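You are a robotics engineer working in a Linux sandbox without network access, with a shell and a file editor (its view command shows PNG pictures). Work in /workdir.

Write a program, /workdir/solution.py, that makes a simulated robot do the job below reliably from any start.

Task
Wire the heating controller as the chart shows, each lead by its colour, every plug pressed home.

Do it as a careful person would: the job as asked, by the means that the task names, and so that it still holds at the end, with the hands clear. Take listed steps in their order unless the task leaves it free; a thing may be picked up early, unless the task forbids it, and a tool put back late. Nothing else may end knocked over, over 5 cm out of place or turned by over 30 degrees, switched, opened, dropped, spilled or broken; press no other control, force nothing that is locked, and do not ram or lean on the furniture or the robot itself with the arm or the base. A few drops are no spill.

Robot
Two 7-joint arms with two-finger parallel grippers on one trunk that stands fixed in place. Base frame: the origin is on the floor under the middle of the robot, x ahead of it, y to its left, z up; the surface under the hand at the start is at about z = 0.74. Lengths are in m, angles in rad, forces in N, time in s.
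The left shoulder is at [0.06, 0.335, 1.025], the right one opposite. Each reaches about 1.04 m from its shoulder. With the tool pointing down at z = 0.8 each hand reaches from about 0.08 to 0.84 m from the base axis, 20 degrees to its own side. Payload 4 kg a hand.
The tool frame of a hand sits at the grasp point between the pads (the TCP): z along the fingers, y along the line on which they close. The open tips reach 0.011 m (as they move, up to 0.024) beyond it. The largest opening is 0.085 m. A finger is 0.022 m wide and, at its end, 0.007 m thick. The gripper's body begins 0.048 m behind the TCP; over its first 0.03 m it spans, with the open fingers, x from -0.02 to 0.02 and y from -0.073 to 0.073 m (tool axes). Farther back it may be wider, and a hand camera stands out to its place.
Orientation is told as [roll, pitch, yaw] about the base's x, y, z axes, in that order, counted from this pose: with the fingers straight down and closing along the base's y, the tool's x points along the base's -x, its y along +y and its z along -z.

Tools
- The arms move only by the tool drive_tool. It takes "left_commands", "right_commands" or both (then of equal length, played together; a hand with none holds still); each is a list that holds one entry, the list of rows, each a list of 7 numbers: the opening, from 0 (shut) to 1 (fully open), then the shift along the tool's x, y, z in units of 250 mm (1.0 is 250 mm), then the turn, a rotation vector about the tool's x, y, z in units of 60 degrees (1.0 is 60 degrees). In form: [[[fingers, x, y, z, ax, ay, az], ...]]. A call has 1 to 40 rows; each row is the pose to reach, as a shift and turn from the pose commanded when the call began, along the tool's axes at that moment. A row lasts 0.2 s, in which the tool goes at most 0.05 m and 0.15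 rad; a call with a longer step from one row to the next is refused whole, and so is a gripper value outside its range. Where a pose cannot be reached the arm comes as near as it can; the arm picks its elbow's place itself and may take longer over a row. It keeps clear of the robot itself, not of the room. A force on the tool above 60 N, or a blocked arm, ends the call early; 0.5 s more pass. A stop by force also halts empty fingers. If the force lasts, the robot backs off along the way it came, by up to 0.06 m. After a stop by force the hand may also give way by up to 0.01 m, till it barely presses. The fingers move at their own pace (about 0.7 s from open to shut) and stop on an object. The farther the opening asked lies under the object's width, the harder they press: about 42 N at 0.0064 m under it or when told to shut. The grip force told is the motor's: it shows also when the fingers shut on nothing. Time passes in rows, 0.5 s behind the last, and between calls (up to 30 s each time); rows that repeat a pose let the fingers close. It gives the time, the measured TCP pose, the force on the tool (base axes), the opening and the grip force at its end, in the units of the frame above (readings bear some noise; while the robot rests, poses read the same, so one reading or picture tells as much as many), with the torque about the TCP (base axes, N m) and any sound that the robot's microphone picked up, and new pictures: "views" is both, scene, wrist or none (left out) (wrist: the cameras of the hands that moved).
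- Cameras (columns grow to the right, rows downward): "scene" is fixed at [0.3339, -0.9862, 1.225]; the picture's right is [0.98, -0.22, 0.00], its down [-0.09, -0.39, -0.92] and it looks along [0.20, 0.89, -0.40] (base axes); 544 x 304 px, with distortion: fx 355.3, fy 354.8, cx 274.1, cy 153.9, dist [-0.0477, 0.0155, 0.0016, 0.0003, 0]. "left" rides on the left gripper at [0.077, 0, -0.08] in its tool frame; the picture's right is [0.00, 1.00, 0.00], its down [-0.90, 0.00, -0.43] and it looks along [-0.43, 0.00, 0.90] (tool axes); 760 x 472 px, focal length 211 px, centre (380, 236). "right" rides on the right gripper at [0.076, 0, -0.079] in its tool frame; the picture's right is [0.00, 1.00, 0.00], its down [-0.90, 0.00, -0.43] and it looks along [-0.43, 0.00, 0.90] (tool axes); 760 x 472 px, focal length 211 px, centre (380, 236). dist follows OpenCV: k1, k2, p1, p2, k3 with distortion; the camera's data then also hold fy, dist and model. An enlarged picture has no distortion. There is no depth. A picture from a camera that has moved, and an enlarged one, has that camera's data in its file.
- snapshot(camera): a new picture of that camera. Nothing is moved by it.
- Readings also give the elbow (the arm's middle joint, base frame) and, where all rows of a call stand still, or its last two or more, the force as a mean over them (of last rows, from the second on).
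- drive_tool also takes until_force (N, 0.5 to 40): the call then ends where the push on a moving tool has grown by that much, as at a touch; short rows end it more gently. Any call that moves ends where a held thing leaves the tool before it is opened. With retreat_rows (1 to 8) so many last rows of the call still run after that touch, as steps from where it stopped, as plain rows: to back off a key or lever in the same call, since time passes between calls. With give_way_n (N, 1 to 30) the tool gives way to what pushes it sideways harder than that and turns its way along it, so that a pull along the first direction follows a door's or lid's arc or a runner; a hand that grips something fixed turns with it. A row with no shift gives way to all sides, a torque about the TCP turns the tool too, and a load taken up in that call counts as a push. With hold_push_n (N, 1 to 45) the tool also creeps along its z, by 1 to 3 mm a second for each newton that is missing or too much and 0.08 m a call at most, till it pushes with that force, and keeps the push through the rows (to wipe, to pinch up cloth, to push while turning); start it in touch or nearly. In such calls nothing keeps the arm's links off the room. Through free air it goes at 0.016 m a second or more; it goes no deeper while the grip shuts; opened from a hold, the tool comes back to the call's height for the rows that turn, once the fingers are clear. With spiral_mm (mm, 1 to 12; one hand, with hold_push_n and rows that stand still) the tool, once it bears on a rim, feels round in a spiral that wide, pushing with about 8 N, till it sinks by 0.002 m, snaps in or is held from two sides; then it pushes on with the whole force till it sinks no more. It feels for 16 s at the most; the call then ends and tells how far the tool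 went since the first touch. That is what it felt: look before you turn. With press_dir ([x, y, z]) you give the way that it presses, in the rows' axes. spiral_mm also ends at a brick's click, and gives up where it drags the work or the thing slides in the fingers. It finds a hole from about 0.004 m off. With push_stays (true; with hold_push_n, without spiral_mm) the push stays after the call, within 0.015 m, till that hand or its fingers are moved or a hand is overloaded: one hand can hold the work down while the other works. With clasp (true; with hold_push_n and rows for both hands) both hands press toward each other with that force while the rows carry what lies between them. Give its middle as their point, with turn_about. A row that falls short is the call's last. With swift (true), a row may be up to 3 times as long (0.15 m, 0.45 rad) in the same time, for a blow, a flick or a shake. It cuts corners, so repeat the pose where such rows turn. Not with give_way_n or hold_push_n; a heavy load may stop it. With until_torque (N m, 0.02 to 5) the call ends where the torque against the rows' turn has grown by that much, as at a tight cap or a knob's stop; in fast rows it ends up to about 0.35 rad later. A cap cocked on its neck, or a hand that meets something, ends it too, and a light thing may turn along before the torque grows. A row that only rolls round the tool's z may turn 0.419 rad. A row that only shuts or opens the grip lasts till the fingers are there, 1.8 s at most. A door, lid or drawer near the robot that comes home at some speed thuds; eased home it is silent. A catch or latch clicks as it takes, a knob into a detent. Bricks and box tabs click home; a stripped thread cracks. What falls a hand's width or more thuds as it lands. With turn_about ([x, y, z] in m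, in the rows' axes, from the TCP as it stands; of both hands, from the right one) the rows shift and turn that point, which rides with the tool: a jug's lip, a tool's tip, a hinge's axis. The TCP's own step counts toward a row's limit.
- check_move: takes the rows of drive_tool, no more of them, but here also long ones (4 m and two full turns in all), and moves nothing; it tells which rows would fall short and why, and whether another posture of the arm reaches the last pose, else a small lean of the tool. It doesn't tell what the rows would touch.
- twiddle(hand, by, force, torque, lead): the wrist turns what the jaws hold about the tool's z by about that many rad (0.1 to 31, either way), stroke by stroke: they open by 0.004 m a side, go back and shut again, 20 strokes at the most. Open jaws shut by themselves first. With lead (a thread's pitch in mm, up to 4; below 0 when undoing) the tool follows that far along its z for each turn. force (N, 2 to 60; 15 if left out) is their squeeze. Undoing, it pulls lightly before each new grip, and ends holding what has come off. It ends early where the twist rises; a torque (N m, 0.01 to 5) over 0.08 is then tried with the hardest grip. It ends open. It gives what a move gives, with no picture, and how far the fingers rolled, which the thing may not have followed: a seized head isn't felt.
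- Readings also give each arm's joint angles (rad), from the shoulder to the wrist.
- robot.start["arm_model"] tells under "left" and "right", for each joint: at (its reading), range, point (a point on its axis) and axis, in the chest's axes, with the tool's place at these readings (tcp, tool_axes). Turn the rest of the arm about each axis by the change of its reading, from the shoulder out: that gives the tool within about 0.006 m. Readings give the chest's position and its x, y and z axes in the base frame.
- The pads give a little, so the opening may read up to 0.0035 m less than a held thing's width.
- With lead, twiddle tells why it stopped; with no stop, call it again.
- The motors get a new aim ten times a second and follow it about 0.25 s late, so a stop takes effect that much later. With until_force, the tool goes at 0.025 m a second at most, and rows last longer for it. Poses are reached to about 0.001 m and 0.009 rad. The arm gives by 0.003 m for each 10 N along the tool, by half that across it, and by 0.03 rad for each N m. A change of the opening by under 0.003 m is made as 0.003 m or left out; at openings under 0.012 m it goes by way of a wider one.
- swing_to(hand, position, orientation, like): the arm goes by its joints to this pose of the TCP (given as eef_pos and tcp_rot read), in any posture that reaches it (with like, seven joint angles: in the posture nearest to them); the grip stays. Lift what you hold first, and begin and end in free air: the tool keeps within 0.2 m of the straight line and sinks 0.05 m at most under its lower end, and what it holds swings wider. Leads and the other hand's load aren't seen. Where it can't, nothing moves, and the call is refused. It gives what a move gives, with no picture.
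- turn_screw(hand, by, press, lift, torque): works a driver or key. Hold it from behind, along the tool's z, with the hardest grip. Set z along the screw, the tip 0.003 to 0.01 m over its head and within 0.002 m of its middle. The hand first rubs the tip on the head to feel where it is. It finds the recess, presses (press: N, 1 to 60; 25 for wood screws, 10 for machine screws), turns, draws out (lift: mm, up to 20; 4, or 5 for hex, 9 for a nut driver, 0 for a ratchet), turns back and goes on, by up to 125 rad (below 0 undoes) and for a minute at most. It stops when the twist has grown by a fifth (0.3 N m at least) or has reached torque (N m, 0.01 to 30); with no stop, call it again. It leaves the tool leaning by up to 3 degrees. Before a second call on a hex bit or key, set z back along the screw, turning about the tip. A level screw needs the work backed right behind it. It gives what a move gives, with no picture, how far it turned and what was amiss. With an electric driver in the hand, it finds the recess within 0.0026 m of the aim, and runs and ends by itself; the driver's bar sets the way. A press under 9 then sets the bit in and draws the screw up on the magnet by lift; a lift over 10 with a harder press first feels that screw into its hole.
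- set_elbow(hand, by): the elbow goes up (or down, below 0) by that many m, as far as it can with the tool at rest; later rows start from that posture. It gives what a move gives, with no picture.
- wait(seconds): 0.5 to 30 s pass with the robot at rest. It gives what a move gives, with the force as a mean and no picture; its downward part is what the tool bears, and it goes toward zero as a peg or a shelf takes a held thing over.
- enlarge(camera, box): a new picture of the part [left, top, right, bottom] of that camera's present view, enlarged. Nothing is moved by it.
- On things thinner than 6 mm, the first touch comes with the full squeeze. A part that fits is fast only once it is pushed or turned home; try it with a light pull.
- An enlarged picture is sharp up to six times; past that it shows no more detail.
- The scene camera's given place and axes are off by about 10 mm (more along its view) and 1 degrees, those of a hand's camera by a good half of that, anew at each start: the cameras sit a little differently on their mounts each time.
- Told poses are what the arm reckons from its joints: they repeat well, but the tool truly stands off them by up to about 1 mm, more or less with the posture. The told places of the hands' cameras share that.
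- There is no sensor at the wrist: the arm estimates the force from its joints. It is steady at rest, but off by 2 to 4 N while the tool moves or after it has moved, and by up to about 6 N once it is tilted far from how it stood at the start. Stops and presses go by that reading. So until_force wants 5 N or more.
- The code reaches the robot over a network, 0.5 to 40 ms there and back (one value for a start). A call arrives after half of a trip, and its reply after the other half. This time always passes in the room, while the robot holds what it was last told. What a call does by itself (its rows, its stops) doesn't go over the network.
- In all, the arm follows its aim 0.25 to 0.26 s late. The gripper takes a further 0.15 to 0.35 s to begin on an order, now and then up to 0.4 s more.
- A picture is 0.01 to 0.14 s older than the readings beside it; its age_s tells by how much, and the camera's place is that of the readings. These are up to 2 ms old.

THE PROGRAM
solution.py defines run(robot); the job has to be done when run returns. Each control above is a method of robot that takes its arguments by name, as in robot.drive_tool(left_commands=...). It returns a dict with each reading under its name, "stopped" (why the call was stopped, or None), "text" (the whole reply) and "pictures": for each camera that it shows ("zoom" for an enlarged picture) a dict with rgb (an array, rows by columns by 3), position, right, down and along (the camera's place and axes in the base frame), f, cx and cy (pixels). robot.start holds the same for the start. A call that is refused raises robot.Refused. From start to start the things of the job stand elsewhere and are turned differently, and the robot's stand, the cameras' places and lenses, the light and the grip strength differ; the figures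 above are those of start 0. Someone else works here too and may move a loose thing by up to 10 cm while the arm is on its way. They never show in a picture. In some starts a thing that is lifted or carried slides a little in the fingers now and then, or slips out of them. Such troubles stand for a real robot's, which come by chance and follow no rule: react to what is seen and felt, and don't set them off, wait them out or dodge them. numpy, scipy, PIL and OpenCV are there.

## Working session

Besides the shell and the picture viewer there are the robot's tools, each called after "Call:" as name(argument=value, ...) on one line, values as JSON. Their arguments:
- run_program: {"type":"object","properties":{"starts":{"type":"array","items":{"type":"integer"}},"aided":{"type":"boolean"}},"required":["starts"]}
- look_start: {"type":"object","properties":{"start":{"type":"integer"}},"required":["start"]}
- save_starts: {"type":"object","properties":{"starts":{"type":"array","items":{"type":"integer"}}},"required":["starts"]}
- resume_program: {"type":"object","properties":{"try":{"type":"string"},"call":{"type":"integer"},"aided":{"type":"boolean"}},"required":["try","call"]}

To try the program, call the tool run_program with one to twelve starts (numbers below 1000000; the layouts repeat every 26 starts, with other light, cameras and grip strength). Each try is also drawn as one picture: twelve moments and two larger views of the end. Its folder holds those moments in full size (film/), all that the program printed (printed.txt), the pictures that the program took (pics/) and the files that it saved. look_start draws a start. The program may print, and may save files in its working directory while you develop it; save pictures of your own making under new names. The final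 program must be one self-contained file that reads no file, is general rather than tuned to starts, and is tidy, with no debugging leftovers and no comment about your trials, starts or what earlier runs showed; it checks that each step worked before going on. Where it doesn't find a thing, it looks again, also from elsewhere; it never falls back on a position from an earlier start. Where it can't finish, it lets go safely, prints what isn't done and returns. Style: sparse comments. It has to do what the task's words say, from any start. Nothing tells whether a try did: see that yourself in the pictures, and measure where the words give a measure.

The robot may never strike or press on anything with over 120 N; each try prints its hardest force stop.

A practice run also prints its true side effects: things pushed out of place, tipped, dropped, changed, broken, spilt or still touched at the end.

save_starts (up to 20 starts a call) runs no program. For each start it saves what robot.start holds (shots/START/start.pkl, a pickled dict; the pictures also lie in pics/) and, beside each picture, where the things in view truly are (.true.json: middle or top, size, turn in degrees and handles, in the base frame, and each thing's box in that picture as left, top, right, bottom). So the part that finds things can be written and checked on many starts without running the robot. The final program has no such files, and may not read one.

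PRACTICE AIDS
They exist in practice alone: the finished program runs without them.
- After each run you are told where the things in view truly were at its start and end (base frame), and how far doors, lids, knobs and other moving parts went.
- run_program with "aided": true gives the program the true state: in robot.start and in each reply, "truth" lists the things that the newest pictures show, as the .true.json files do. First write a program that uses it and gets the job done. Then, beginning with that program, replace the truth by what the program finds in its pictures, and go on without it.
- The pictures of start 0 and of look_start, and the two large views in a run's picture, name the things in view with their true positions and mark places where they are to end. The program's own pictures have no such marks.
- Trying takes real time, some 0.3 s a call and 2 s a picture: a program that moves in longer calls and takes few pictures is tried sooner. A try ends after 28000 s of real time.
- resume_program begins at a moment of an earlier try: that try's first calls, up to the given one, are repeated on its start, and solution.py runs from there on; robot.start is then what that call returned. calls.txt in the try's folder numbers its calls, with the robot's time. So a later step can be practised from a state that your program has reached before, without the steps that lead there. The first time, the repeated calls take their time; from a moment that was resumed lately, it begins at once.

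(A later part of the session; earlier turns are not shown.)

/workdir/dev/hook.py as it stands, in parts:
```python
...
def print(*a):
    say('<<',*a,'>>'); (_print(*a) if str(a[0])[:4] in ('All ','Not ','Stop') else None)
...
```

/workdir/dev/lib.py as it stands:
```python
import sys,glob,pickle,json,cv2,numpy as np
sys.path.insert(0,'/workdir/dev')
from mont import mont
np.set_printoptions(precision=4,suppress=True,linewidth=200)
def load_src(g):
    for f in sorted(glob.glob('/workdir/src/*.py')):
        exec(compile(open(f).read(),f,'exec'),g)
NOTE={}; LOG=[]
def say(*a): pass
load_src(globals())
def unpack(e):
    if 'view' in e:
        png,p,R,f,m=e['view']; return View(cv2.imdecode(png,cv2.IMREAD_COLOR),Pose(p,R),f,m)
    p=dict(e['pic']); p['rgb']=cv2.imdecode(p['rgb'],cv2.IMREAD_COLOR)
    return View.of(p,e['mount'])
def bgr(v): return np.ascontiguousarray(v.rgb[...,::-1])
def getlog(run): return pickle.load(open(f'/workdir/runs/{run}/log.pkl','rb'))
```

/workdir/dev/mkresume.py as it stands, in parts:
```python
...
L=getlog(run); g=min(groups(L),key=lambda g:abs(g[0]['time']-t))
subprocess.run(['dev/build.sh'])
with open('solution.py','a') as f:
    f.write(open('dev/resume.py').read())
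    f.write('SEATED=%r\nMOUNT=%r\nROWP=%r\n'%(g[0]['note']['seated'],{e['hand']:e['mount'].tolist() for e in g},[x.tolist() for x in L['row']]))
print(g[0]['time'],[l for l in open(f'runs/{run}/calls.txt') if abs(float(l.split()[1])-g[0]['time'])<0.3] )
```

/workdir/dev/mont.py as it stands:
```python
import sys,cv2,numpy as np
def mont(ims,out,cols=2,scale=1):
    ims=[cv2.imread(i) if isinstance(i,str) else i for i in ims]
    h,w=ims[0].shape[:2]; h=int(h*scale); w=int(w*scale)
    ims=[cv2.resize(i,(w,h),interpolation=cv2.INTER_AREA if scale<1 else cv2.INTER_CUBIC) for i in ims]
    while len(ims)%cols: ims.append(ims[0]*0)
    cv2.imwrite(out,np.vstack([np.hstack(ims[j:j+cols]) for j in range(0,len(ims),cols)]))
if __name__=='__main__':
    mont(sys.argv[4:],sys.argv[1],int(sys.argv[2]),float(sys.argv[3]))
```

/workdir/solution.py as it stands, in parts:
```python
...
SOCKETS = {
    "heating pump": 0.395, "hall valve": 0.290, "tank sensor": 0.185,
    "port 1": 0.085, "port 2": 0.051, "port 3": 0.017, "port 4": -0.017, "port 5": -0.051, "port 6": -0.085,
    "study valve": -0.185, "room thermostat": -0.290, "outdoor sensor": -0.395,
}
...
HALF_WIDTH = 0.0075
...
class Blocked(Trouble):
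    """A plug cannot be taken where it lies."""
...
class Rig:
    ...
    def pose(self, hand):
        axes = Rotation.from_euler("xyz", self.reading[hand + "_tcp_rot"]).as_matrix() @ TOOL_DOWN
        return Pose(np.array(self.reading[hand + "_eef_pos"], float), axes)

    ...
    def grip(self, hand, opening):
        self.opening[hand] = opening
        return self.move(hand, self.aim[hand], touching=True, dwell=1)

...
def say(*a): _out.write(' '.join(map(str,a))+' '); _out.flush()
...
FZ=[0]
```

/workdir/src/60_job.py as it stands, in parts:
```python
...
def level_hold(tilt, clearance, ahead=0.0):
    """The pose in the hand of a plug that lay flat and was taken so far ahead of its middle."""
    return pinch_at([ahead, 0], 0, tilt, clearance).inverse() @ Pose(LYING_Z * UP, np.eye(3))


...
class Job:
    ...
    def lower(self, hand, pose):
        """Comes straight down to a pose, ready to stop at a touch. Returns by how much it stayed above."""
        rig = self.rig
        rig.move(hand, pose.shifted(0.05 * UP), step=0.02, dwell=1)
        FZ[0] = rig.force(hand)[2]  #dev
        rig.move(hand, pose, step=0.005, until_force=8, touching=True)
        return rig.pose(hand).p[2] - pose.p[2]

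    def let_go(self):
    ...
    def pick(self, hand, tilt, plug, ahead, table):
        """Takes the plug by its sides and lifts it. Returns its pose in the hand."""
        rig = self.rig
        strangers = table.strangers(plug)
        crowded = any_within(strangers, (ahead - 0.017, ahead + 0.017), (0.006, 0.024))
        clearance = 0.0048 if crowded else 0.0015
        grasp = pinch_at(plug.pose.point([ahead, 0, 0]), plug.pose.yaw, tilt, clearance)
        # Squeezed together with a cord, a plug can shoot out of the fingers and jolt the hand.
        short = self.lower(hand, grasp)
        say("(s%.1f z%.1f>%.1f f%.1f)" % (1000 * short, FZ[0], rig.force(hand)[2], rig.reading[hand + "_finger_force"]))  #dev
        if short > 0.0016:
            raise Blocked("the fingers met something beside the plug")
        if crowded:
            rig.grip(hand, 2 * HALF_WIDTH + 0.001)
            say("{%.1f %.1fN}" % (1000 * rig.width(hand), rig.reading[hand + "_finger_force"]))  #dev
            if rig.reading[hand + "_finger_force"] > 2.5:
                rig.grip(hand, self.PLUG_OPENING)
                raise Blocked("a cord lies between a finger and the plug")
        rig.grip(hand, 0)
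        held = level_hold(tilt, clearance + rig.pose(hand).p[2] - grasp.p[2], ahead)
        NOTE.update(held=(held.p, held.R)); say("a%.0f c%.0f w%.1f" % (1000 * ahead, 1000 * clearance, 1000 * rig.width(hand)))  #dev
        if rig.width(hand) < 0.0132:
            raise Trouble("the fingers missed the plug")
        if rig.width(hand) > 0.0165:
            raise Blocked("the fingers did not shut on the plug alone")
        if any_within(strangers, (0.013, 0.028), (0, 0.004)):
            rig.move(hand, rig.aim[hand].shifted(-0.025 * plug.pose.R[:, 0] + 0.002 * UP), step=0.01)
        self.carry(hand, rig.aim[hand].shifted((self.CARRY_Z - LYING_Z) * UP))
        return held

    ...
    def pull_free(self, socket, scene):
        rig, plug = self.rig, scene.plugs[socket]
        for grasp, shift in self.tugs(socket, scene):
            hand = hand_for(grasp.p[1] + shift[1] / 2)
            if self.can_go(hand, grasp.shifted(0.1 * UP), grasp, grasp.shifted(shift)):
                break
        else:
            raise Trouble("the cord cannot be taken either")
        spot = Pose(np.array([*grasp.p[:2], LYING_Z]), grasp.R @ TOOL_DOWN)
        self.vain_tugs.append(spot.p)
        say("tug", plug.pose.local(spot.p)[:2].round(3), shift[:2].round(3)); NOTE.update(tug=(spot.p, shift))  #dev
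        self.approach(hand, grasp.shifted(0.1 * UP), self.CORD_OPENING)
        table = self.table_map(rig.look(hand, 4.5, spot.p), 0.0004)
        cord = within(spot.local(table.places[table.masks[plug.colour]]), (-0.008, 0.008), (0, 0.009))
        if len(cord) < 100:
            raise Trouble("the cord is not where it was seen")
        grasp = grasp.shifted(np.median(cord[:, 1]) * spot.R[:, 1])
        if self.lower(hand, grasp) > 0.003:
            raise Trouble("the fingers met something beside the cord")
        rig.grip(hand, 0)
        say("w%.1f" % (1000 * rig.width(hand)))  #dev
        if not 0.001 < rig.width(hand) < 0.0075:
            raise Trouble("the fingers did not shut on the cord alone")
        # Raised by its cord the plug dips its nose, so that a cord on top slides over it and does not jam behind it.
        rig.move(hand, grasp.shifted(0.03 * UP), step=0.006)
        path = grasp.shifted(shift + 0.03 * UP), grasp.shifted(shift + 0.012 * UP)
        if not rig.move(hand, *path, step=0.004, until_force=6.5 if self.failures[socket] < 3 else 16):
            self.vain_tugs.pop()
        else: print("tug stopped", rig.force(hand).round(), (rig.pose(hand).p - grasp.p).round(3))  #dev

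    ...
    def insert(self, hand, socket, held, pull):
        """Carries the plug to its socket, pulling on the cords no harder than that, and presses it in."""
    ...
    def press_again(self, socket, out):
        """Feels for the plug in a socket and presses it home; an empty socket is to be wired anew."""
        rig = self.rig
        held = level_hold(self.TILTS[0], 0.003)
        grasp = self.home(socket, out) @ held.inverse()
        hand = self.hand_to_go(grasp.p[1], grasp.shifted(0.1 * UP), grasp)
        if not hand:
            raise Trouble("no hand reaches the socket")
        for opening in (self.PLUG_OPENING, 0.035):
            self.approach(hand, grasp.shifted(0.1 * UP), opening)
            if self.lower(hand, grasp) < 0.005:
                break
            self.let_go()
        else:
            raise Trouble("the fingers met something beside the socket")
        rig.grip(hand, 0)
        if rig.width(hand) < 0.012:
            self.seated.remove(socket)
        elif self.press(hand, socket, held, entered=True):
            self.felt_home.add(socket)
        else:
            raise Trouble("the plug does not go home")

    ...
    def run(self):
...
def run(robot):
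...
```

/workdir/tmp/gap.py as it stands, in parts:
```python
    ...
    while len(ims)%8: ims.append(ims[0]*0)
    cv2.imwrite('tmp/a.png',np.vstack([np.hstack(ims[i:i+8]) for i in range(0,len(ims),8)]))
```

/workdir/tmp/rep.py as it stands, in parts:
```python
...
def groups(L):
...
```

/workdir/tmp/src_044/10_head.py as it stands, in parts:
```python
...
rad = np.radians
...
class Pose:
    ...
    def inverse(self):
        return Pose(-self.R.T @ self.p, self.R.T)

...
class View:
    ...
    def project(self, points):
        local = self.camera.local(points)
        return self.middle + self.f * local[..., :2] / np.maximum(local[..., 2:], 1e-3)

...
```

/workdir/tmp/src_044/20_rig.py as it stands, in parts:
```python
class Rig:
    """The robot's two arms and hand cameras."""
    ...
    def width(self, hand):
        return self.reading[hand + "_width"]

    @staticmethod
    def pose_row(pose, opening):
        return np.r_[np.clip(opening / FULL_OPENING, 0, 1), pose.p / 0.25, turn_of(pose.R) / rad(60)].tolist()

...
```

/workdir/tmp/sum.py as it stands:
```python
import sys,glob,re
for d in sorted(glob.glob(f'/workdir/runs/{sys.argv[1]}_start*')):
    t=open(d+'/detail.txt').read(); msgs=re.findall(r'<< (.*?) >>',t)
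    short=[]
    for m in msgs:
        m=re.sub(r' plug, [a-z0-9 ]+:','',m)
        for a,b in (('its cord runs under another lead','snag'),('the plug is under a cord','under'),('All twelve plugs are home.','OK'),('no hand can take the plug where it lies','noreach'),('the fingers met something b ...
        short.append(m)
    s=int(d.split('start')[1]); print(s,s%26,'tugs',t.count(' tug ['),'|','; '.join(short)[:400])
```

Call:
run_program(starts=[81675,81783,81081,81351])

```text
start 81675: the program ran to its end; ended at 629 s after 379 calls; force stops 0; side effects: none; picture: runs/049_start81675/film.png
truly, at the start (base frame, m): red lead middle [0.401, 0.23, 0.744]; red lead plug middle [0.534, 0.246, 0.747], turned -99.0 degrees; red lead plug middle [0.524, 0.167, 0.747], turned -100.0 degrees; blue lead middle [0.38, 0.317, 0.744]; blue lead plug middle [0.499, 0.402, 0.747], turned -70.0 degrees; blue lead plug middle [0.51, 0.314, 0.748], turned -67.0 degrees; yellow lead middle [0.456, 0.025, 0.744]; yellow lead plug middle [0.572, 0.101, 0.747], turned -73.0 degrees; yellow lead plug middle [0.591, 0.026, 0.747], turned -74.0 degrees; green lead middle [0.372, -0.073, 0.743]; green lead plug middle [0.51, -0.073, 0.747], turned -108.0 degrees; green lead plug middle [0.486, -0.149, 0.747], turned -107.0 degrees; white lead middle [0.481, -0.054, 0.744]; white lead plug middle [0.617, -0.077, 0.747], turned -112.0 degrees; white lead plug middle [0.58, -0.147, 0.747], turned -117.0 degrees; black lead middle [0.484, -0.323, 0.743]
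truly, at the end (base frame, m): red lead middle [0.557, 0.243, 0.756]; red lead plug middle [0.661, 0.395, 0.774], turned -90.0 degrees; red lead plug middle [0.661, 0.085, 0.774], turned -90.0 degrees; blue lead middle [0.549, 0.156, 0.756]; blue lead plug middle [0.661, 0.29, 0.774], turned -90.0 degrees; blue lead plug middle [0.661, 0.017, 0.774], turned -90.0 degrees; yellow lead middle [0.542, 0.074, 0.754]; yellow lead plug middle [0.661, 0.185, 0.774], turned -90.0 degrees; yellow lead plug middle [0.661, -0.051, 0.775], turned -90.0 degrees; green lead middle [0.541, -0.068, 0.757]; green lead plug middle [0.661, 0.051, 0.774], turned -90.0 degrees; green lead plug middle [0.661, -0.185, 0.774], turned -90.0 degrees; white lead middle [0.547, -0.15, 0.754]; white lead plug middle [0.661, -0.018, 0.774], turned -89.0 degrees; white lead plug middle [0.661, -0.29, 0.774], turned -91.0 degrees; black lead middle [0.555, -0.24, 0.756]
All twelve plugs are home.

start 81783: the program ran to its end; ended at 576 s after 375 calls; force stops 0; side effects: none; picture: runs/049_start81783/film.png
truly, at the start (base frame, m): red lead middle [0.33, 0.14, 0.743]; red lead plug middle [0.456, 0.193, 0.747], turned -84.0 degrees; red lead plug middle [0.464, 0.114, 0.747], turned -84.0 degrees; blue lead middle [0.407, 0.266, 0.743]; blue lead plug middle [0.509, 0.357, 0.747], turned -65.0 degrees; blue lead plug middle [0.543, 0.285, 0.747], turned -65.0 degrees; yellow lead middle [0.434, 0.074, 0.743]; yellow lead plug middle [0.557, 0.147, 0.747], turned -106.0 degrees; yellow lead plug middle [0.535, 0.071, 0.747], turned -106.0 degrees; green lead middle [0.287, -0.121, 0.741]; green lead plug middle [0.423, -0.136, 0.747], turned -113.0 degrees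; green lead plug middle [0.392, -0.209, 0.748], turned -113.0 degrees; white lead middle [0.402, -0.174, 0.743]; white lead plug middle [0.511, -0.092, 0.747], turned -70.0 degrees; white lead plug middle [0.539, -0.167, 0.747], turned -70.0 degrees; black lead middle [0.356, -0.433, 0.743]
truly, at the end (base frame, m): red lead middle [0.506, 0.19, 0.755]; red lead plug middle [0.611, 0.345, 0.774], turned -90.0 degrees; red lead plug middle [0.611, 0.035, 0.774], turned -90.0 degrees; blue lead middle [0.497, 0.103, 0.756]; blue lead plug middle [0.611, 0.24, 0.774], turned -90.0 degrees; blue lead plug middle [0.611, -0.033, 0.774], turned -90.0 degrees; yellow lead middle [0.51, -0.02, 0.758]; yellow lead plug middle [0.611, 0.135, 0.774], turned -90.0 degrees; yellow lead plug middle [0.611, -0.101, 0.774], turned -90.0 degrees; green lead middle [0.491, -0.115, 0.755]; green lead plug middle [0.611, 0.001, 0.774], turned -90.0 degrees; green lead plug middle [0.611, -0.235, 0.774], turned -90.0 degrees; white lead middle [0.497, -0.202, 0.754]; white lead plug middle [0.611, -0.067, 0.774], turned -90.0 degrees; white lead plug middle [0.611, -0.34, 0.774], turned -91.0 degrees; black lead middle [0.505, -0.29, 0.757]
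All twelve plugs are home.

start 81081: the program ran to its end; ended at 670 s after 426 calls; force stops 0; side effects: none; picture: runs/049_start81081/film.png
truly, at the start (base frame, m): red lead middle [0.33, 0.14, 0.743]; red lead plug middle [0.456, 0.193, 0.747], turned -84.0 degrees; red lead plug middle [0.464, 0.114, 0.747], turned -84.0 degrees; blue lead middle [0.407, 0.266, 0.743]; blue lead plug middle [0.509, 0.357, 0.747], turned -65.0 degrees; blue lead plug middle [0.543, 0.285, 0.747], turned -65.0 degrees; yellow lead middle [0.434, 0.074, 0.743]; yellow lead plug middle [0.557, 0.147, 0.747], turned -106.0 degrees; yellow lead plug middle [0.535, 0.071, 0.747], turned -106.0 degrees; green lead middle [0.287, -0.121, 0.741]; green lead plug middle [0.423, -0.136, 0.747], turned -113.0 degrees; green lead plug middle [0.392, -0.209, 0.748], turned -113.0 degrees; white lead middle [0.402, -0.174, 0.743]; white lead plug middle [0.511, -0.092, 0.747], turned -70.0 degrees; white lead plug middle [0.539, -0.167, 0.747], turned -70.0 degrees; black lead middle [0.356, -0.433, 0.743]
truly, at the end (base frame, m): red lead middle [0.506, 0.189, 0.753]; red lead plug middle [0.611, 0.345, 0.774], turned -90.0 degrees; red lead plug middle [0.611, 0.035, 0.774], turned -90.0 degrees; blue lead middle [0.497, 0.101, 0.757]; blue lead plug middle [0.611, 0.24, 0.774], turned -89.0 degrees; blue lead plug middle [0.611, -0.033, 0.774], turned -90.0 degrees; yellow lead middle [0.527, -0.017, 0.764]; yellow lead plug middle [0.611, 0.135, 0.774], turned -90.0 degrees; yellow lead plug middle [0.611, -0.101, 0.774], turned -90.0 degrees; green lead middle [0.491, -0.115, 0.756]; green lead plug middle [0.611, 0.001, 0.774], turned -90.0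 degrees; green lead plug middle [0.611, -0.235, 0.774], turned -91.0 degrees; white lead middle [0.497, -0.202, 0.754]; white lead plug middle [0.611, -0.067, 0.774], turned -90.0 degrees; white lead plug middle [0.611, -0.34, 0.774], turned -90.0 degrees; black lead middle [0.505, -0.29, 0.757]
All twelve plugs are home.

start 81351: the program ran to its end; ended at 577 s after 368 calls; force stops 0; side effects: none; picture: runs/049_start81351/film.png
truly, at the start (base frame, m): red lead middle [0.496, 0.105, 0.743]; red lead plug middle [0.625, 0.151, 0.747], turned -87.0 degrees; red lead plug middle [0.628, 0.071, 0.747], turned -87.0 degrees; blue lead middle [0.414, 0.276, 0.743]; blue lead plug middle [0.538, 0.336, 0.747], turned -81.0 degrees; blue lead plug middle [0.55, 0.257, 0.747], turned -81.0 degrees; yellow lead middle [0.451, -0.032, 0.743]; yellow lead plug middle [0.58, -0.001, 0.747], turned -88.0 degrees; yellow lead plug middle [0.584, -0.081, 0.747], turned -88.0 degrees; green lead middle [0.469, -0.325, 0.743]; green lead plug middle [0.592, -0.265, 0.747], turned -81.0 degrees; green lead plug middle [0.605, -0.344, 0.747], turned -81.0 degrees; white lead middle [0.41, -0.177, 0.743]; white lead plug middle [0.519, -0.093, 0.747], turned -69.0 degrees; white lead plug middle [0.547, -0.168, 0.747], turned -69.0 degrees; black lead middle [0.388, -0.493, 0.743]
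truly, at the end (base frame, m): red lead middle [0.555, 0.14, 0.755]; red lead plug middle [0.661, 0.295, 0.774], turned -90.0 degrees; red lead plug middle [0.661, -0.015, 0.774], turned -90.0 degrees; blue lead middle [0.592, 0.042, 0.763]; blue lead plug middle [0.661, 0.189, 0.774], turned -88.0 degrees; blue lead plug middle [0.661, -0.083, 0.774], turned -90.0 degrees; yellow lead middle [0.542, -0.038, 0.754]; yellow lead plug middle [0.661, 0.085, 0.774], turned -89.0 degrees; yellow lead plug middle [0.661, -0.151, 0.774], turned -90.0 degrees; green lead middle [0.541, -0.166, 0.754]; green lead plug middle [0.661, -0.049, 0.774], turned -90.0 degrees; green lead plug middle [0.661, -0.285, 0.774], turned -91.0 degrees; white lead middle [0.547, -0.254, 0.754]; white lead plug middle [0.661, -0.117, 0.774], turned -89.0 degrees; white lead plug middle [0.66, -0.39, 0.774], turned -91.0 degrees; black lead middle [0.555, -0.341, 0.757]
All twelve plugs are home.
```

```bash
cd /workdir; python3 tmp/sum.py 049; cat runs/049_*/detail.txt | grep -o '(s[^)]*)' | tr '\n' ' '; echo; grep -h "<<" runs/049_start81081/detail.txt runs/049_start81675/detail.txt | cut -c1-250
```

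```text
81081 13 tugs 4 | yellow under; tug stopped [ 3. -0.  1.] [-0.018  0.014  0.031]; yellow under; tug stopped [ 4. -2.  1.] [-0.011 -0.013  0.031]; yellow snag; red slip; yellow snag; yellow askew; again {'tank sensor': 1.0}; OK
81351 23 tugs 3 | white snag; white snag; red under; again {'port 3': 0.9}; OK
81675 9 tugs 6 | yellow snag; green snag; red snag; yellow snag; yellow met cord; red snag; yellow under; OK
81783 13 tugs 3 | yellow under; tug stopped [ 4. -0.  0.] [-0.019  0.015  0.03 ]; yellow under; yellow snag; again {'tank sensor': 0.8}; OK
(s-0.3 z1.4>1.1 f0.0) (s-0.0 z1.8>1.1 f0.0) (s0.2 z-0.6>0.0 f0.0) (s-0.3 z1.5>1.2 f0.2) (s0.7 z1.4>1.3 f0.1) (s-0.4 z1.1>0.6 f0.1) (s-0.4 z-0.4>1.2 f0.1) (s0.1 z1.1>1.2 f0.0) (s0.2 z0.2>0.3 f0.1) (s-0.1 z1.8>-1.8 f0.0) (s-0.4 z1.5>3.4 f0.1) (s-0.1 z-1.3>0.4 f0.1) (s-0.2 z0.2>3.1 f0.1) (s0.3 z1.4>0.7 f0.1) (s-0.2 z-0.8>-1.5 f0.0) (s-0.1 z0.2>-0.6 f0.0) (s0.8 z0.3>-1.5 f0.0) (s0.7 z-1.0>-0.6 f0.0) (s-0.4 z-0.3>1.2 f0.2) (s0.1 z0.5>-1.0 f0.0) (s-0.0 z-1.3>0.8 f0.1) (s0.1 z-1.0>1.1 f0.1) (s-0.5 z-1.3>0.5 f0.1) (s-0.3 z-0.9>-2.0 f0.0) (s-0.4 z0.0>-0.4 f0.0) (s0.7 z-1.6>1.0 f0.1) (s-0.1 z3.1>2.2 f0.0) (s-0.5 z-1.4>-0.6 f0.0) (s0.2 z-0.6>-1.1 f0.0) (s-0.1 z-1.1>-0.3 f0.0) (s0.4 z0.3>-1.7 f0.1) (s-0.1 z2.7>2.6 f0.1) (s-0.4 z-1.4>-1.1 f0.1) (s-0.2 z1.8>0.7 f0.1) (s0.1 z2.0>3.2 f0.0) (s0.2 z-0.4>-1.1 f0.1) (s-0.5 z1.7>3.0 f0.1) (s-0.1 z0.1>-0.3 f0.1) (s0.2 z-1.7>0.7 f0.0) (s-0.1 z0.1>0.1 f0.0) (s-0.0 z1.5>2.9 f0.0) (s0.2 z-0.4>-0.9 f0.2) (s-0.3 z-0.8>0.0 f0.0) (s0.3 z0.1>-1.5 f0.0) (s-0.4 z1.7>2.4 f0.0) (s0.5 z-0.9>-0.5 f0.1) (s0.4 z3.5>3.3 f0.0) (s-0.4 z3.9>3.1 f0.1) (s0.6 z3.9>3.0 f0.0) (s-0.2 z-1.4>-0.1 f0.1) 
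284 port 5 (0.2/2.0) r 15 << yellow plug, port 5: the plug is under a cord >> tug [-0.039 -0.003] [-0.052  0.03 ] w3.1 << tug stopped [ 3. -0.  1.] [-0.018  0.014  0.031] >> 
351 port 5 (0.2/1.9) r 15 << yellow plug, port 5: the plug is under a cord >> tug [-0.097  0.019] [-0.028 -0.028] w2.8 << tug stopped [ 4. -2.  1.] [-0.011 -0.013  0.031] >> 
453 port 5 (3.1/3.4) {'blue': 93} << yellow plug, port 5: its cord runs under another lead >> tug [-0.1   -0.085] [-0.106  0.106] w3.6 
480 heating (0.4/2.7) l 15 (s-0.4 z1.5>3.4 f0.1) {16.5 0.0N} a0 c5 w14.8 << red plug, heating pump: the plug slipped out of the fingers >> 
535 port 5 (1.2/1.2) {'blue': 36} << yellow plug, port 5: its cord runs under another lead >> tug [-0.091 -0.064] [-0.12  0.  ] w2.8 
560 port 5 (0.6/0.6) l 15 (s-0.2 z0.2>3.1 f0.1) {16.5 0.9N} a0 c5 w15.7 [-6.7 3.9 5 0.52] << yellow plug, port 5: the plug sits too askew in the fingers >> 
inspect hve -0.8/0.49 hmp -0.6/0.53 oor 0.3/0.74 rat 0.2/0.59 p 1 -0.1/0.47 p 2 0.0/0.48 p 3 -0.1/0.50 p 4 0.6/0.65 p 5 0.6/0.49 p 6 0.7/0.71 sve 0.5/0.52 tor -1.4/0.47 << again {'tank sensor': 1.0} >> 1.0/3N -0.3/21N - 
inspect hve -0.1/0.50 hmp 0.1/0.51 oor 0.1/0.72 rat 0.2/0.59 p 1 -0.3/0.47 p 2 -0.2/0.48 p 3 -0.3/0.50 p 4 0.5/0.65 p 5 0.4/0.49 p 6 0.6/0.67 sve 0.2/0.52 tor 0.2/0.49 << All twelve plugs are home. >> 
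79 tank se (2.0/8.2) {'red': -2} << yellow plug, tank sensor: its cord runs under another lead >> tug [-0.086 -0.001] [-0.087 -0.05 ] w3.2 
208 study v (1.3/7.0) {'white': -11} << green plug, study valve: its cord runs under another lead >> tug [-0.087  0.001] [-0.075 -0.13 ] w3.2 
303 heating (1.8/7.9) {'blue': 42} << red plug, heating pump: its cord runs under another lead >> tug [-0.178 -0.022] [-0.   -0.12] w2.7 
331 port 5 (3.4/8.3) {'white': 0} << yellow plug, port 5: its cord runs under another lead >> tug [-0.103  0.01 ] [-0.097  0.026] << yellow plug, port 5: the fingers met something beside the cord >> 
346 heating (1.7/8.0) {'blue': 19} << red plug, heating pump: its cord runs under another lead >> tug [-0.122 -0.009] [-0.06  -0.104] w2.4 
518 port 5 (3.1/3.1) r 15 << yellow plug, port 5: the plug is under a cord >> tug [-0.152  0.037] [0.   0.04] w3.2 
inspect hve 0.8/0.50 hmp 1.2/0.54 oor -0.6/0.72 rat -0.3/0.56 p 1 0.1/0.49 p 2 0.0/0.50 p 3 0.0/0.49 p 4 0.3/0.60 p 5 0.4/0.47 p 6 0.4/0.67 sve 0.3/0.50 tor 0.3/0.49 << All twelve plugs are home. >> 
```

```bash
cd /workdir && python3 - <<'EOF'
p='src/60_job.py'; s=open(p).read()
def rep(a,b):
    global s
    assert s.count(a)==1,a
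    s=s.replace(a,b)
rep('''        if short > 0.0016:
''','''        if short > 0.0015 or rig.squeeze(hand) > 1.2:
''')
rep('''            if rig.reading[hand + "_finger_force"] > 2.5:''','''            if rig.squeeze(hand) > 2.5:''')
open(p,'w').write(s)
p='src/20_rig.py'; s=open(p).read()
rep('''        return self.reading[hand + "_width"]
''','''        return self.reading[hand + "_width"]

    def squeeze(self, hand):
        return self.reading[hand + "_finger_force"]
''')
open(p,'w').write(s)
import sys,subprocess; sys.path.insert(0,'tmp'); sys.path.insert(0,'dev')
from rep import *
L=getlog('049_start81675'); g=groups(L)[3]
subprocess.run(['dev/build.sh'])
with open('solution.py','a') as f:
    f.write(open('dev/resume.py').read())
    f.write('SEATED=%r\nMOUNT=%r\nROWP=%r\n'%(set(SOCKETS)-{'heating pump','hall valve'},{e['hand']:e['mount'].tolist() for e in g},[x.tolist() for x in L['row']]))
    f.write('''
_ji=Job.__init__
def _ji3(self,rig):
    _ji(self,rig); self.failures.update({'heating pump':5,'hall valve':6})
Job.__init__=_ji3
Rig.take_posture=lambda self,hand: None
''')
EOF
sed -n '578,582p' runs/045_start81675/calls.txt
```

```text
578 940.7 s drive_tool
579 941.8 s drive_tool
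580 944.1 s drive_tool
581 944.1 s enlarge
582 944.6 s enlarge
```

Call:
resume_program(try="045_start81675", call=580)

```text
start 81675: the program ran to its end; ended at 1069 s after 88 calls; force stops 0; side effects: none; picture: runs/050_start81675/film.png
truly, at the start (base frame, m): red lead middle [0.401, 0.23, 0.744]; red lead plug middle [0.534, 0.246, 0.747], turned -99.0 degrees; red lead plug middle [0.524, 0.167, 0.747], turned -100.0 degrees; blue lead middle [0.38, 0.317, 0.744]; blue lead plug middle [0.499, 0.402, 0.747], turned -70.0 degrees; blue lead plug middle [0.51, 0.314, 0.748], turned -67.0 degrees; yellow lead middle [0.456, 0.025, 0.744]; yellow lead plug middle [0.572, 0.101, 0.747], turned -73.0 degrees; yellow lead plug middle [0.591, 0.026, 0.747], turned -74.0 degrees; green lead middle [0.372, -0.073, 0.743]; green lead plug middle [0.51, -0.073, 0.747], turned -108.0 degrees; green lead plug middle [0.486, -0.149, 0.747], turned -107.0 degrees; white lead middle [0.481, -0.054, 0.744]; white lead plug middle [0.617, -0.077, 0.747], turned -112.0 degrees; white lead plug middle [0.58, -0.147, 0.747], turned -117.0 degrees; black lead middle [0.484, -0.323, 0.743]
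truly, at the end (base frame, m): red lead middle [0.56, 0.254, 0.755]; red lead plug middle [0.661, 0.395, 0.774], turned -90.0 degrees; red lead plug middle [0.66, 0.086, 0.774], turned -92.0 degrees; blue lead middle [0.549, 0.158, 0.755]; blue lead plug middle [0.661, 0.29, 0.774], turned -90.0 degrees; blue lead plug middle [0.661, 0.017, 0.774], turned -90.0 degrees; yellow lead middle [0.541, 0.072, 0.755]; yellow lead plug middle [0.661, 0.185, 0.774], turned -90.0 degrees; yellow lead plug middle [0.661, -0.051, 0.774], turned -91.0 degrees; green lead middle [0.545, -0.083, 0.753]; green lead plug middle [0.661, 0.051, 0.774], turned -90.0 degrees; green lead plug middle [0.661, -0.185, 0.774], turned -89.0 degrees; white lead middle [0.553, -0.141, 0.758]; white lead plug middle [0.661, -0.017, 0.774], turned -90.0 degrees; white lead plug middle [0.661, -0.29, 0.774], turned -91.0 degrees; black lead middle [0.555, -0.239, 0.756]
All twelve plugs are home.
```

```bash
cd /workdir && cut -c1-250 runs/050_start81675/detail.txt; grep -n "def pick" -A36 src/60_job.py | grep -v '#dev$'
```

```text
951 heating (1.0/1.0) l 15 << red plug, heating pump: the plug is under a cord >> tug [-0.052  0.002] [0.021 0.077] w3.2 
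983 heating (0.2/0.2) l 15 (s0.2 z3.4>3.4 f0.0) {16.3 0.0N} a0 c5 w14.8 [1.4 0.3 -0 0.59] 5.3/10N -0.2/21N snap 
1021 hall va (0.0/0.0) l 15 (s0.1 z1.7>0.8 f0.0) a0 c2 w14.8 [-0.4 -0.0 -0 0.55] 3.6/8N -2.1/17N snap 
inspect hve 0.8/0.50 hmp 0.9/0.54 oor -0.3/0.74 rat -0.2/0.56 p 1 -0.5/0.49 p 2 -0.1/0.51 p 3 -0.3/0.52 p 4 0.3/0.60 p 5 0.3/0.48 p 6 0.3/0.67 sve 0.2/0.49 tor 0.2/0.49 << All twelve plugs are home. >> 
222:    def pick(self, hand, tilt, plug, ahead, table):
223-        """Takes the plug by its sides and lifts it. Returns its pose in the hand."""
224-        rig = self.rig
225-        strangers = table.strangers(plug)
226-        crowded = any_within(strangers, (ahead - 0.017, ahead + 0.017), (0.006, 0.024))
227-        clearance = 0.0048 if crowded else 0.0015
228-        grasp = pinch_at(plug.pose.point([ahead, 0, 0]), plug.pose.yaw, tilt, clearance)
229-        # Squeezed together with a cord, a plug can shoot out of the fingers and jolt the hand.
230-        short = self.lower(hand, grasp)
232-        if short > 0.0015 or rig.squeeze(hand) > 1.2:
233-            raise Blocked("the fingers met something beside the plug")
234-        if crowded:
235-            rig.grip(hand, 2 * HALF_WIDTH + 0.001)
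237-            if rig.squeeze(hand) > 2.5:
238-                rig.grip(hand, self.PLUG_OPENING)
239-                raise Blocked("a cord lies between a finger and the plug")
240-        rig.grip(hand, 0)
241-        held = level_hold(tilt, clearance + rig.pose(hand).p[2] - grasp.p[2], ahead)
243-        if rig.width(hand) < 0.0132:
244-            raise Trouble("the fingers missed the plug")
245-        if rig.width(hand) > 0.0165:
246-            raise Blocked("the fingers did not shut on the plug alone")
247-        if any_within(strangers, (0.013, 0.028), (0, 0.004)):
248-            rig.move(hand, rig.aim[hand].shifted(-0.025 * plug.pose.R[:, 0] + 0.002 * UP), step=0.01)
249-        self.carry(hand, rig.aim[hand].shifted((self.CARRY_Z - LYING_Z) * UP))
250-        return held
251-
252-    def carry(self, hand, *path, step=0.02, **options):
253-        stop = self.rig.move(hand, *path, step=step, dwell=1, **options)
255-        if self.rig.width(hand) < 0.012:
256-            raise Moved("the plug slipped out of the fingers")
257-        if stop:
258-            raise Blocked("the plug was held back on its way")
```

```bash
cd /workdir && python3 - <<'EOF'
import sys; sys.path.insert(0,'dev')
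import glob,pickle,numpy as np
from lib import *
T=[];P=[]
for d in sorted(glob.glob('runs/0[2-5]*/log.pkl')):
    if int(d[5:8])<25: continue
    L=pickle.load(open(d,'rb')); J=L.get('joints') or []
    for i in range(1,len(J)-1):
        if J[i][1]=='lower' and J[i-1][1]=='lower':
            h=min(J[i][2],key=lambda h:J[i][2][h][1][2]); z=J[i][2][h][1][2]; z0=J[i-1][2][h][1][2]
            nxt=J[i+1][1]
            if nxt=='pull_free': T.append((1000*(z-0.765),d[5:-8],J[i][0]))
            if nxt=='press_again':
                g=Pose(np.array([0,0,L['row'][0][2]]),np.eye(3))@level_hold(rad(15),0.003).inverse()
                P.append((1000*(z-g.p[2]),d[5:-8],J[i][0]))
print(len(T),np.sort([t[0] for t in T]).round(1)); print(len(P),np.sort([t[0] for t in P]).round(1))
EOF
```

```text
69 [-0.8 -0.7 -0.6 -0.6 -0.5 -0.5 -0.5 -0.4 -0.4 -0.4 -0.4 -0.4 -0.3 -0.3 -0.2 -0.2 -0.2 -0.2 -0.2 -0.2 -0.2 -0.1 -0.1 -0.1 -0.1 -0.1 -0.1 -0.1 -0.1 -0.1 -0.1  0.   0.   0.   0.   0.   0.1  0.1  0.1
  0.1  0.1  0.1  0.2  0.2  0.2  0.2  0.2  0.2  0.2  0.3  0.3  0.3  0.4  0.4  0.4  0.4  0.4  0.4  0.5  0.5  0.5  0.6  0.6  0.8  0.8  0.9  1.   2.1  2.2]
30 [-0.6 -0.5 -0.4 -0.4 -0.4 -0.4 -0.3 -0.3 -0.3 -0.3 -0.1 -0.1 -0.1 -0.  -0.   0.1  0.1  0.1  0.2  0.3  0.3  0.3  0.3  0.4  0.4  0.4  0.5  0.6  0.7  0.8]
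```

```bash
cd /workdir && python3 - <<'EOF'
import sys; sys.path.insert(0,'dev')
import glob,pickle,numpy as np
from lib import *
ims=[]
for d in sorted(glob.glob('runs/0[2-5]*/log.pkl')):
    if int(d[5:8])<25: continue
    L=pickle.load(open(d,'rb')); J=L.get('joints') or []
    for i in range(1,len(J)-1):
        if J[i][1]=='lower' and J[i-1][1]=='lower' and J[i+1][1]=='pull_free':
            h=min(J[i][2],key=lambda h:J[i][2][h][1][2]); z=J[i][2][h][1][2]
            if z-0.765>0.00085:
                e=[e for e in L['log'] if e['by']=='pull_free' and e['time']<J[i][0]][-1]; v=unpack(e); im=bgr(v)
                p=np.array(J[i][2][h][1]); R=e['tool'][1]
                for s in (-1,1):
                    q=[[p[0],p[1],0.742]+R@np.array([x,s*y,0]) for x,y in ((-.011,.0065),(.011,.0065),(.011,.0135),(-.011,.0135))]
                    cv2.polylines(im,[v.project(np.array(q)).astype(np.int32)],True,(255,0,255),2)
                cv2.putText(im,'%s %.1f'%(d[5:-8],1000*(z-0.765)),(5,30),0,1,(0,255,255),2); ims.append(cv2.resize(im,(380,236)))
cv2.imwrite('tmp/a.png',np.hstack(ims))
EOF
```

```text
(no output)
```

View /workdir/tmp/a.png

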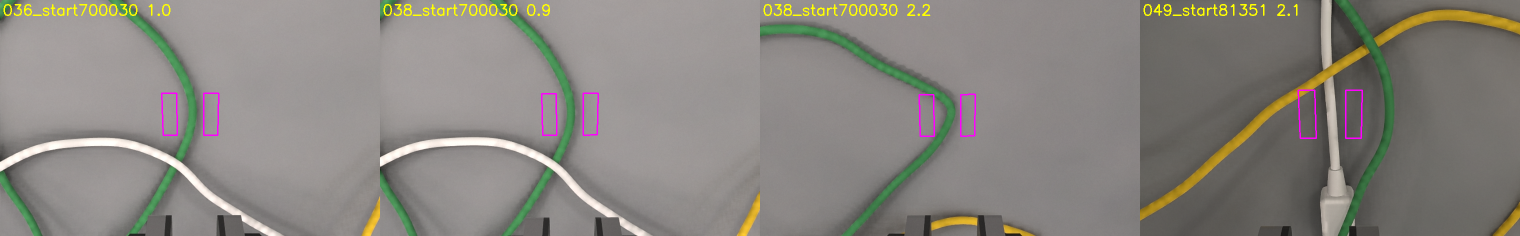

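```bash
cd /workdir && python3 - <<'EOF'
p='src/60_job.py'; s=open(p).read()
def rep(a,b):
    global s
    assert s.count(a)==1,a
    s=s.replace(a,b)
rep('''        """Comes straight down to a pose, ready to stop at a touch. Returns by how much it stayed above."""
''','''        """Comes straight down to a pose, ready to stop at a touch. Returns whether the fingers are free to shut."""
''')
rep('''        return rig.pose(hand).p[2] - pose.p[2]
''','''        say("(s%.1f z%.1f>%.1f f%.1f)" % (1000 * (rig.pose(hand).p[2] - pose.p[2]), FZ[0], rig.force(hand)[2], rig.squeeze(hand)))  #dev
        return rig.pose(hand).p[2] - pose.p[2] < 0.0015 and rig.squeeze(hand) < 1.2
''')
a=s.index('        # Squeezed together with a cord'); b=s.index('            raise Blocked("the fingers met something beside the plug")')
s=s[:a]+'        if not self.lower(hand, grasp):\n'+s[b:]
rep('''        if crowded:
            rig.grip(hand, 2 * HALF_WIDTH''','''        if crowded:
            # Squeezed hard together with a cord, a plug can shoot out of the fingers.
            rig.grip(hand, 2 * HALF_WIDTH''')
rep('if self.lower(hand, grasp) > 0.003:','if not self.lower(hand, grasp):')
rep('if self.lower(hand, grasp) < 0.005:','if self.lower(hand, grasp):')
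open(p,'w').write(s)
EOF
dev/build.sh final; diff tmp/solution_044.py solution.py; awk 'length>120' solution.py; python3 -m pyflakes solution.py 2>/dev/null; cp solution.py tmp/solution_051.py; rm -rf tmp/src_051; cp -r src tmp/src_051; python3 -c "
s=[200008+27*i for i in range(26)]; print(s,[x%26 for x in s])"
```

```text
191a192,194
>     def squeeze(self, hand):
>         return self.reading[hand + "_finger_force"]
> 
968c971
<         """Comes straight down to a pose, ready to stop at a touch. Returns by how much it stayed above."""
---
>         """Comes straight down to a pose, ready to stop at a touch. Returns whether the fingers are free to shut."""
972c975
<         return rig.pose(hand).p[2] - pose.p[2]
---
>         return rig.pose(hand).p[2] - pose.p[2] < 0.0015 and rig.squeeze(hand) < 1.2
1113,1114c1116
<         short = self.lower(hand, grasp)
<         if short + clearance > 0.0085:
---
>         if not self.lower(hand, grasp):
1119c1121
<             if rig.reading[hand + "_finger_force"] > 2.5:
---
>             if rig.squeeze(hand) > 2.5:
1235c1237
<         if self.lower(hand, grasp) > 0.003:
---
>         if not self.lower(hand, grasp):
1307,1308c1309,1310
<         """Takes a loose plug to its socket. Where freeing it has not helped, it is tried as it lies."""
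<         as_it_lies = self.failures[socket] % 6 == 5
---
>         """Takes a loose plug to its socket. Where tugs have not helped, it is tried as it lies, unless covered."""
>         as_it_lies = self.failures[socket] >= 5 and self.failures[socket] % 2 == 1
1314a1317,1318
>         if self.under_cord(plug, table):
>             raise Blocked("the plug is under a cord")
1316,1320c1320,1321
<         if not as_it_lies:
<             if self.under_cord(plug, table):
<                 raise Blocked("the plug is under a cord")
<             if ahead is None:
<                 raise Blocked("another plug lies against it")
---
>         if ahead is None and not as_it_lies:
>             raise Blocked("another plug lies against it")
1348c1349
<             if self.lower(hand, grasp) < 0.005:
---
>             if self.lower(hand, grasp):
[200008, 200035, 200062, 200089, 200116, 200143, 200170, 200197, 200224, 200251, 200278, 200305, 200332, 200359, 200386, 200413, 200440, 200467, 200494, 200521, 200548, 200575, 200602, 200629, 200656, 200683] [16, 17, 18, 19, 20, 21, 22, 23, 24, 25, 0, 1, 2, 3, 4, 5, 6, 7, 8, 9, 10, 11, 12, 13, 14, 15]
```

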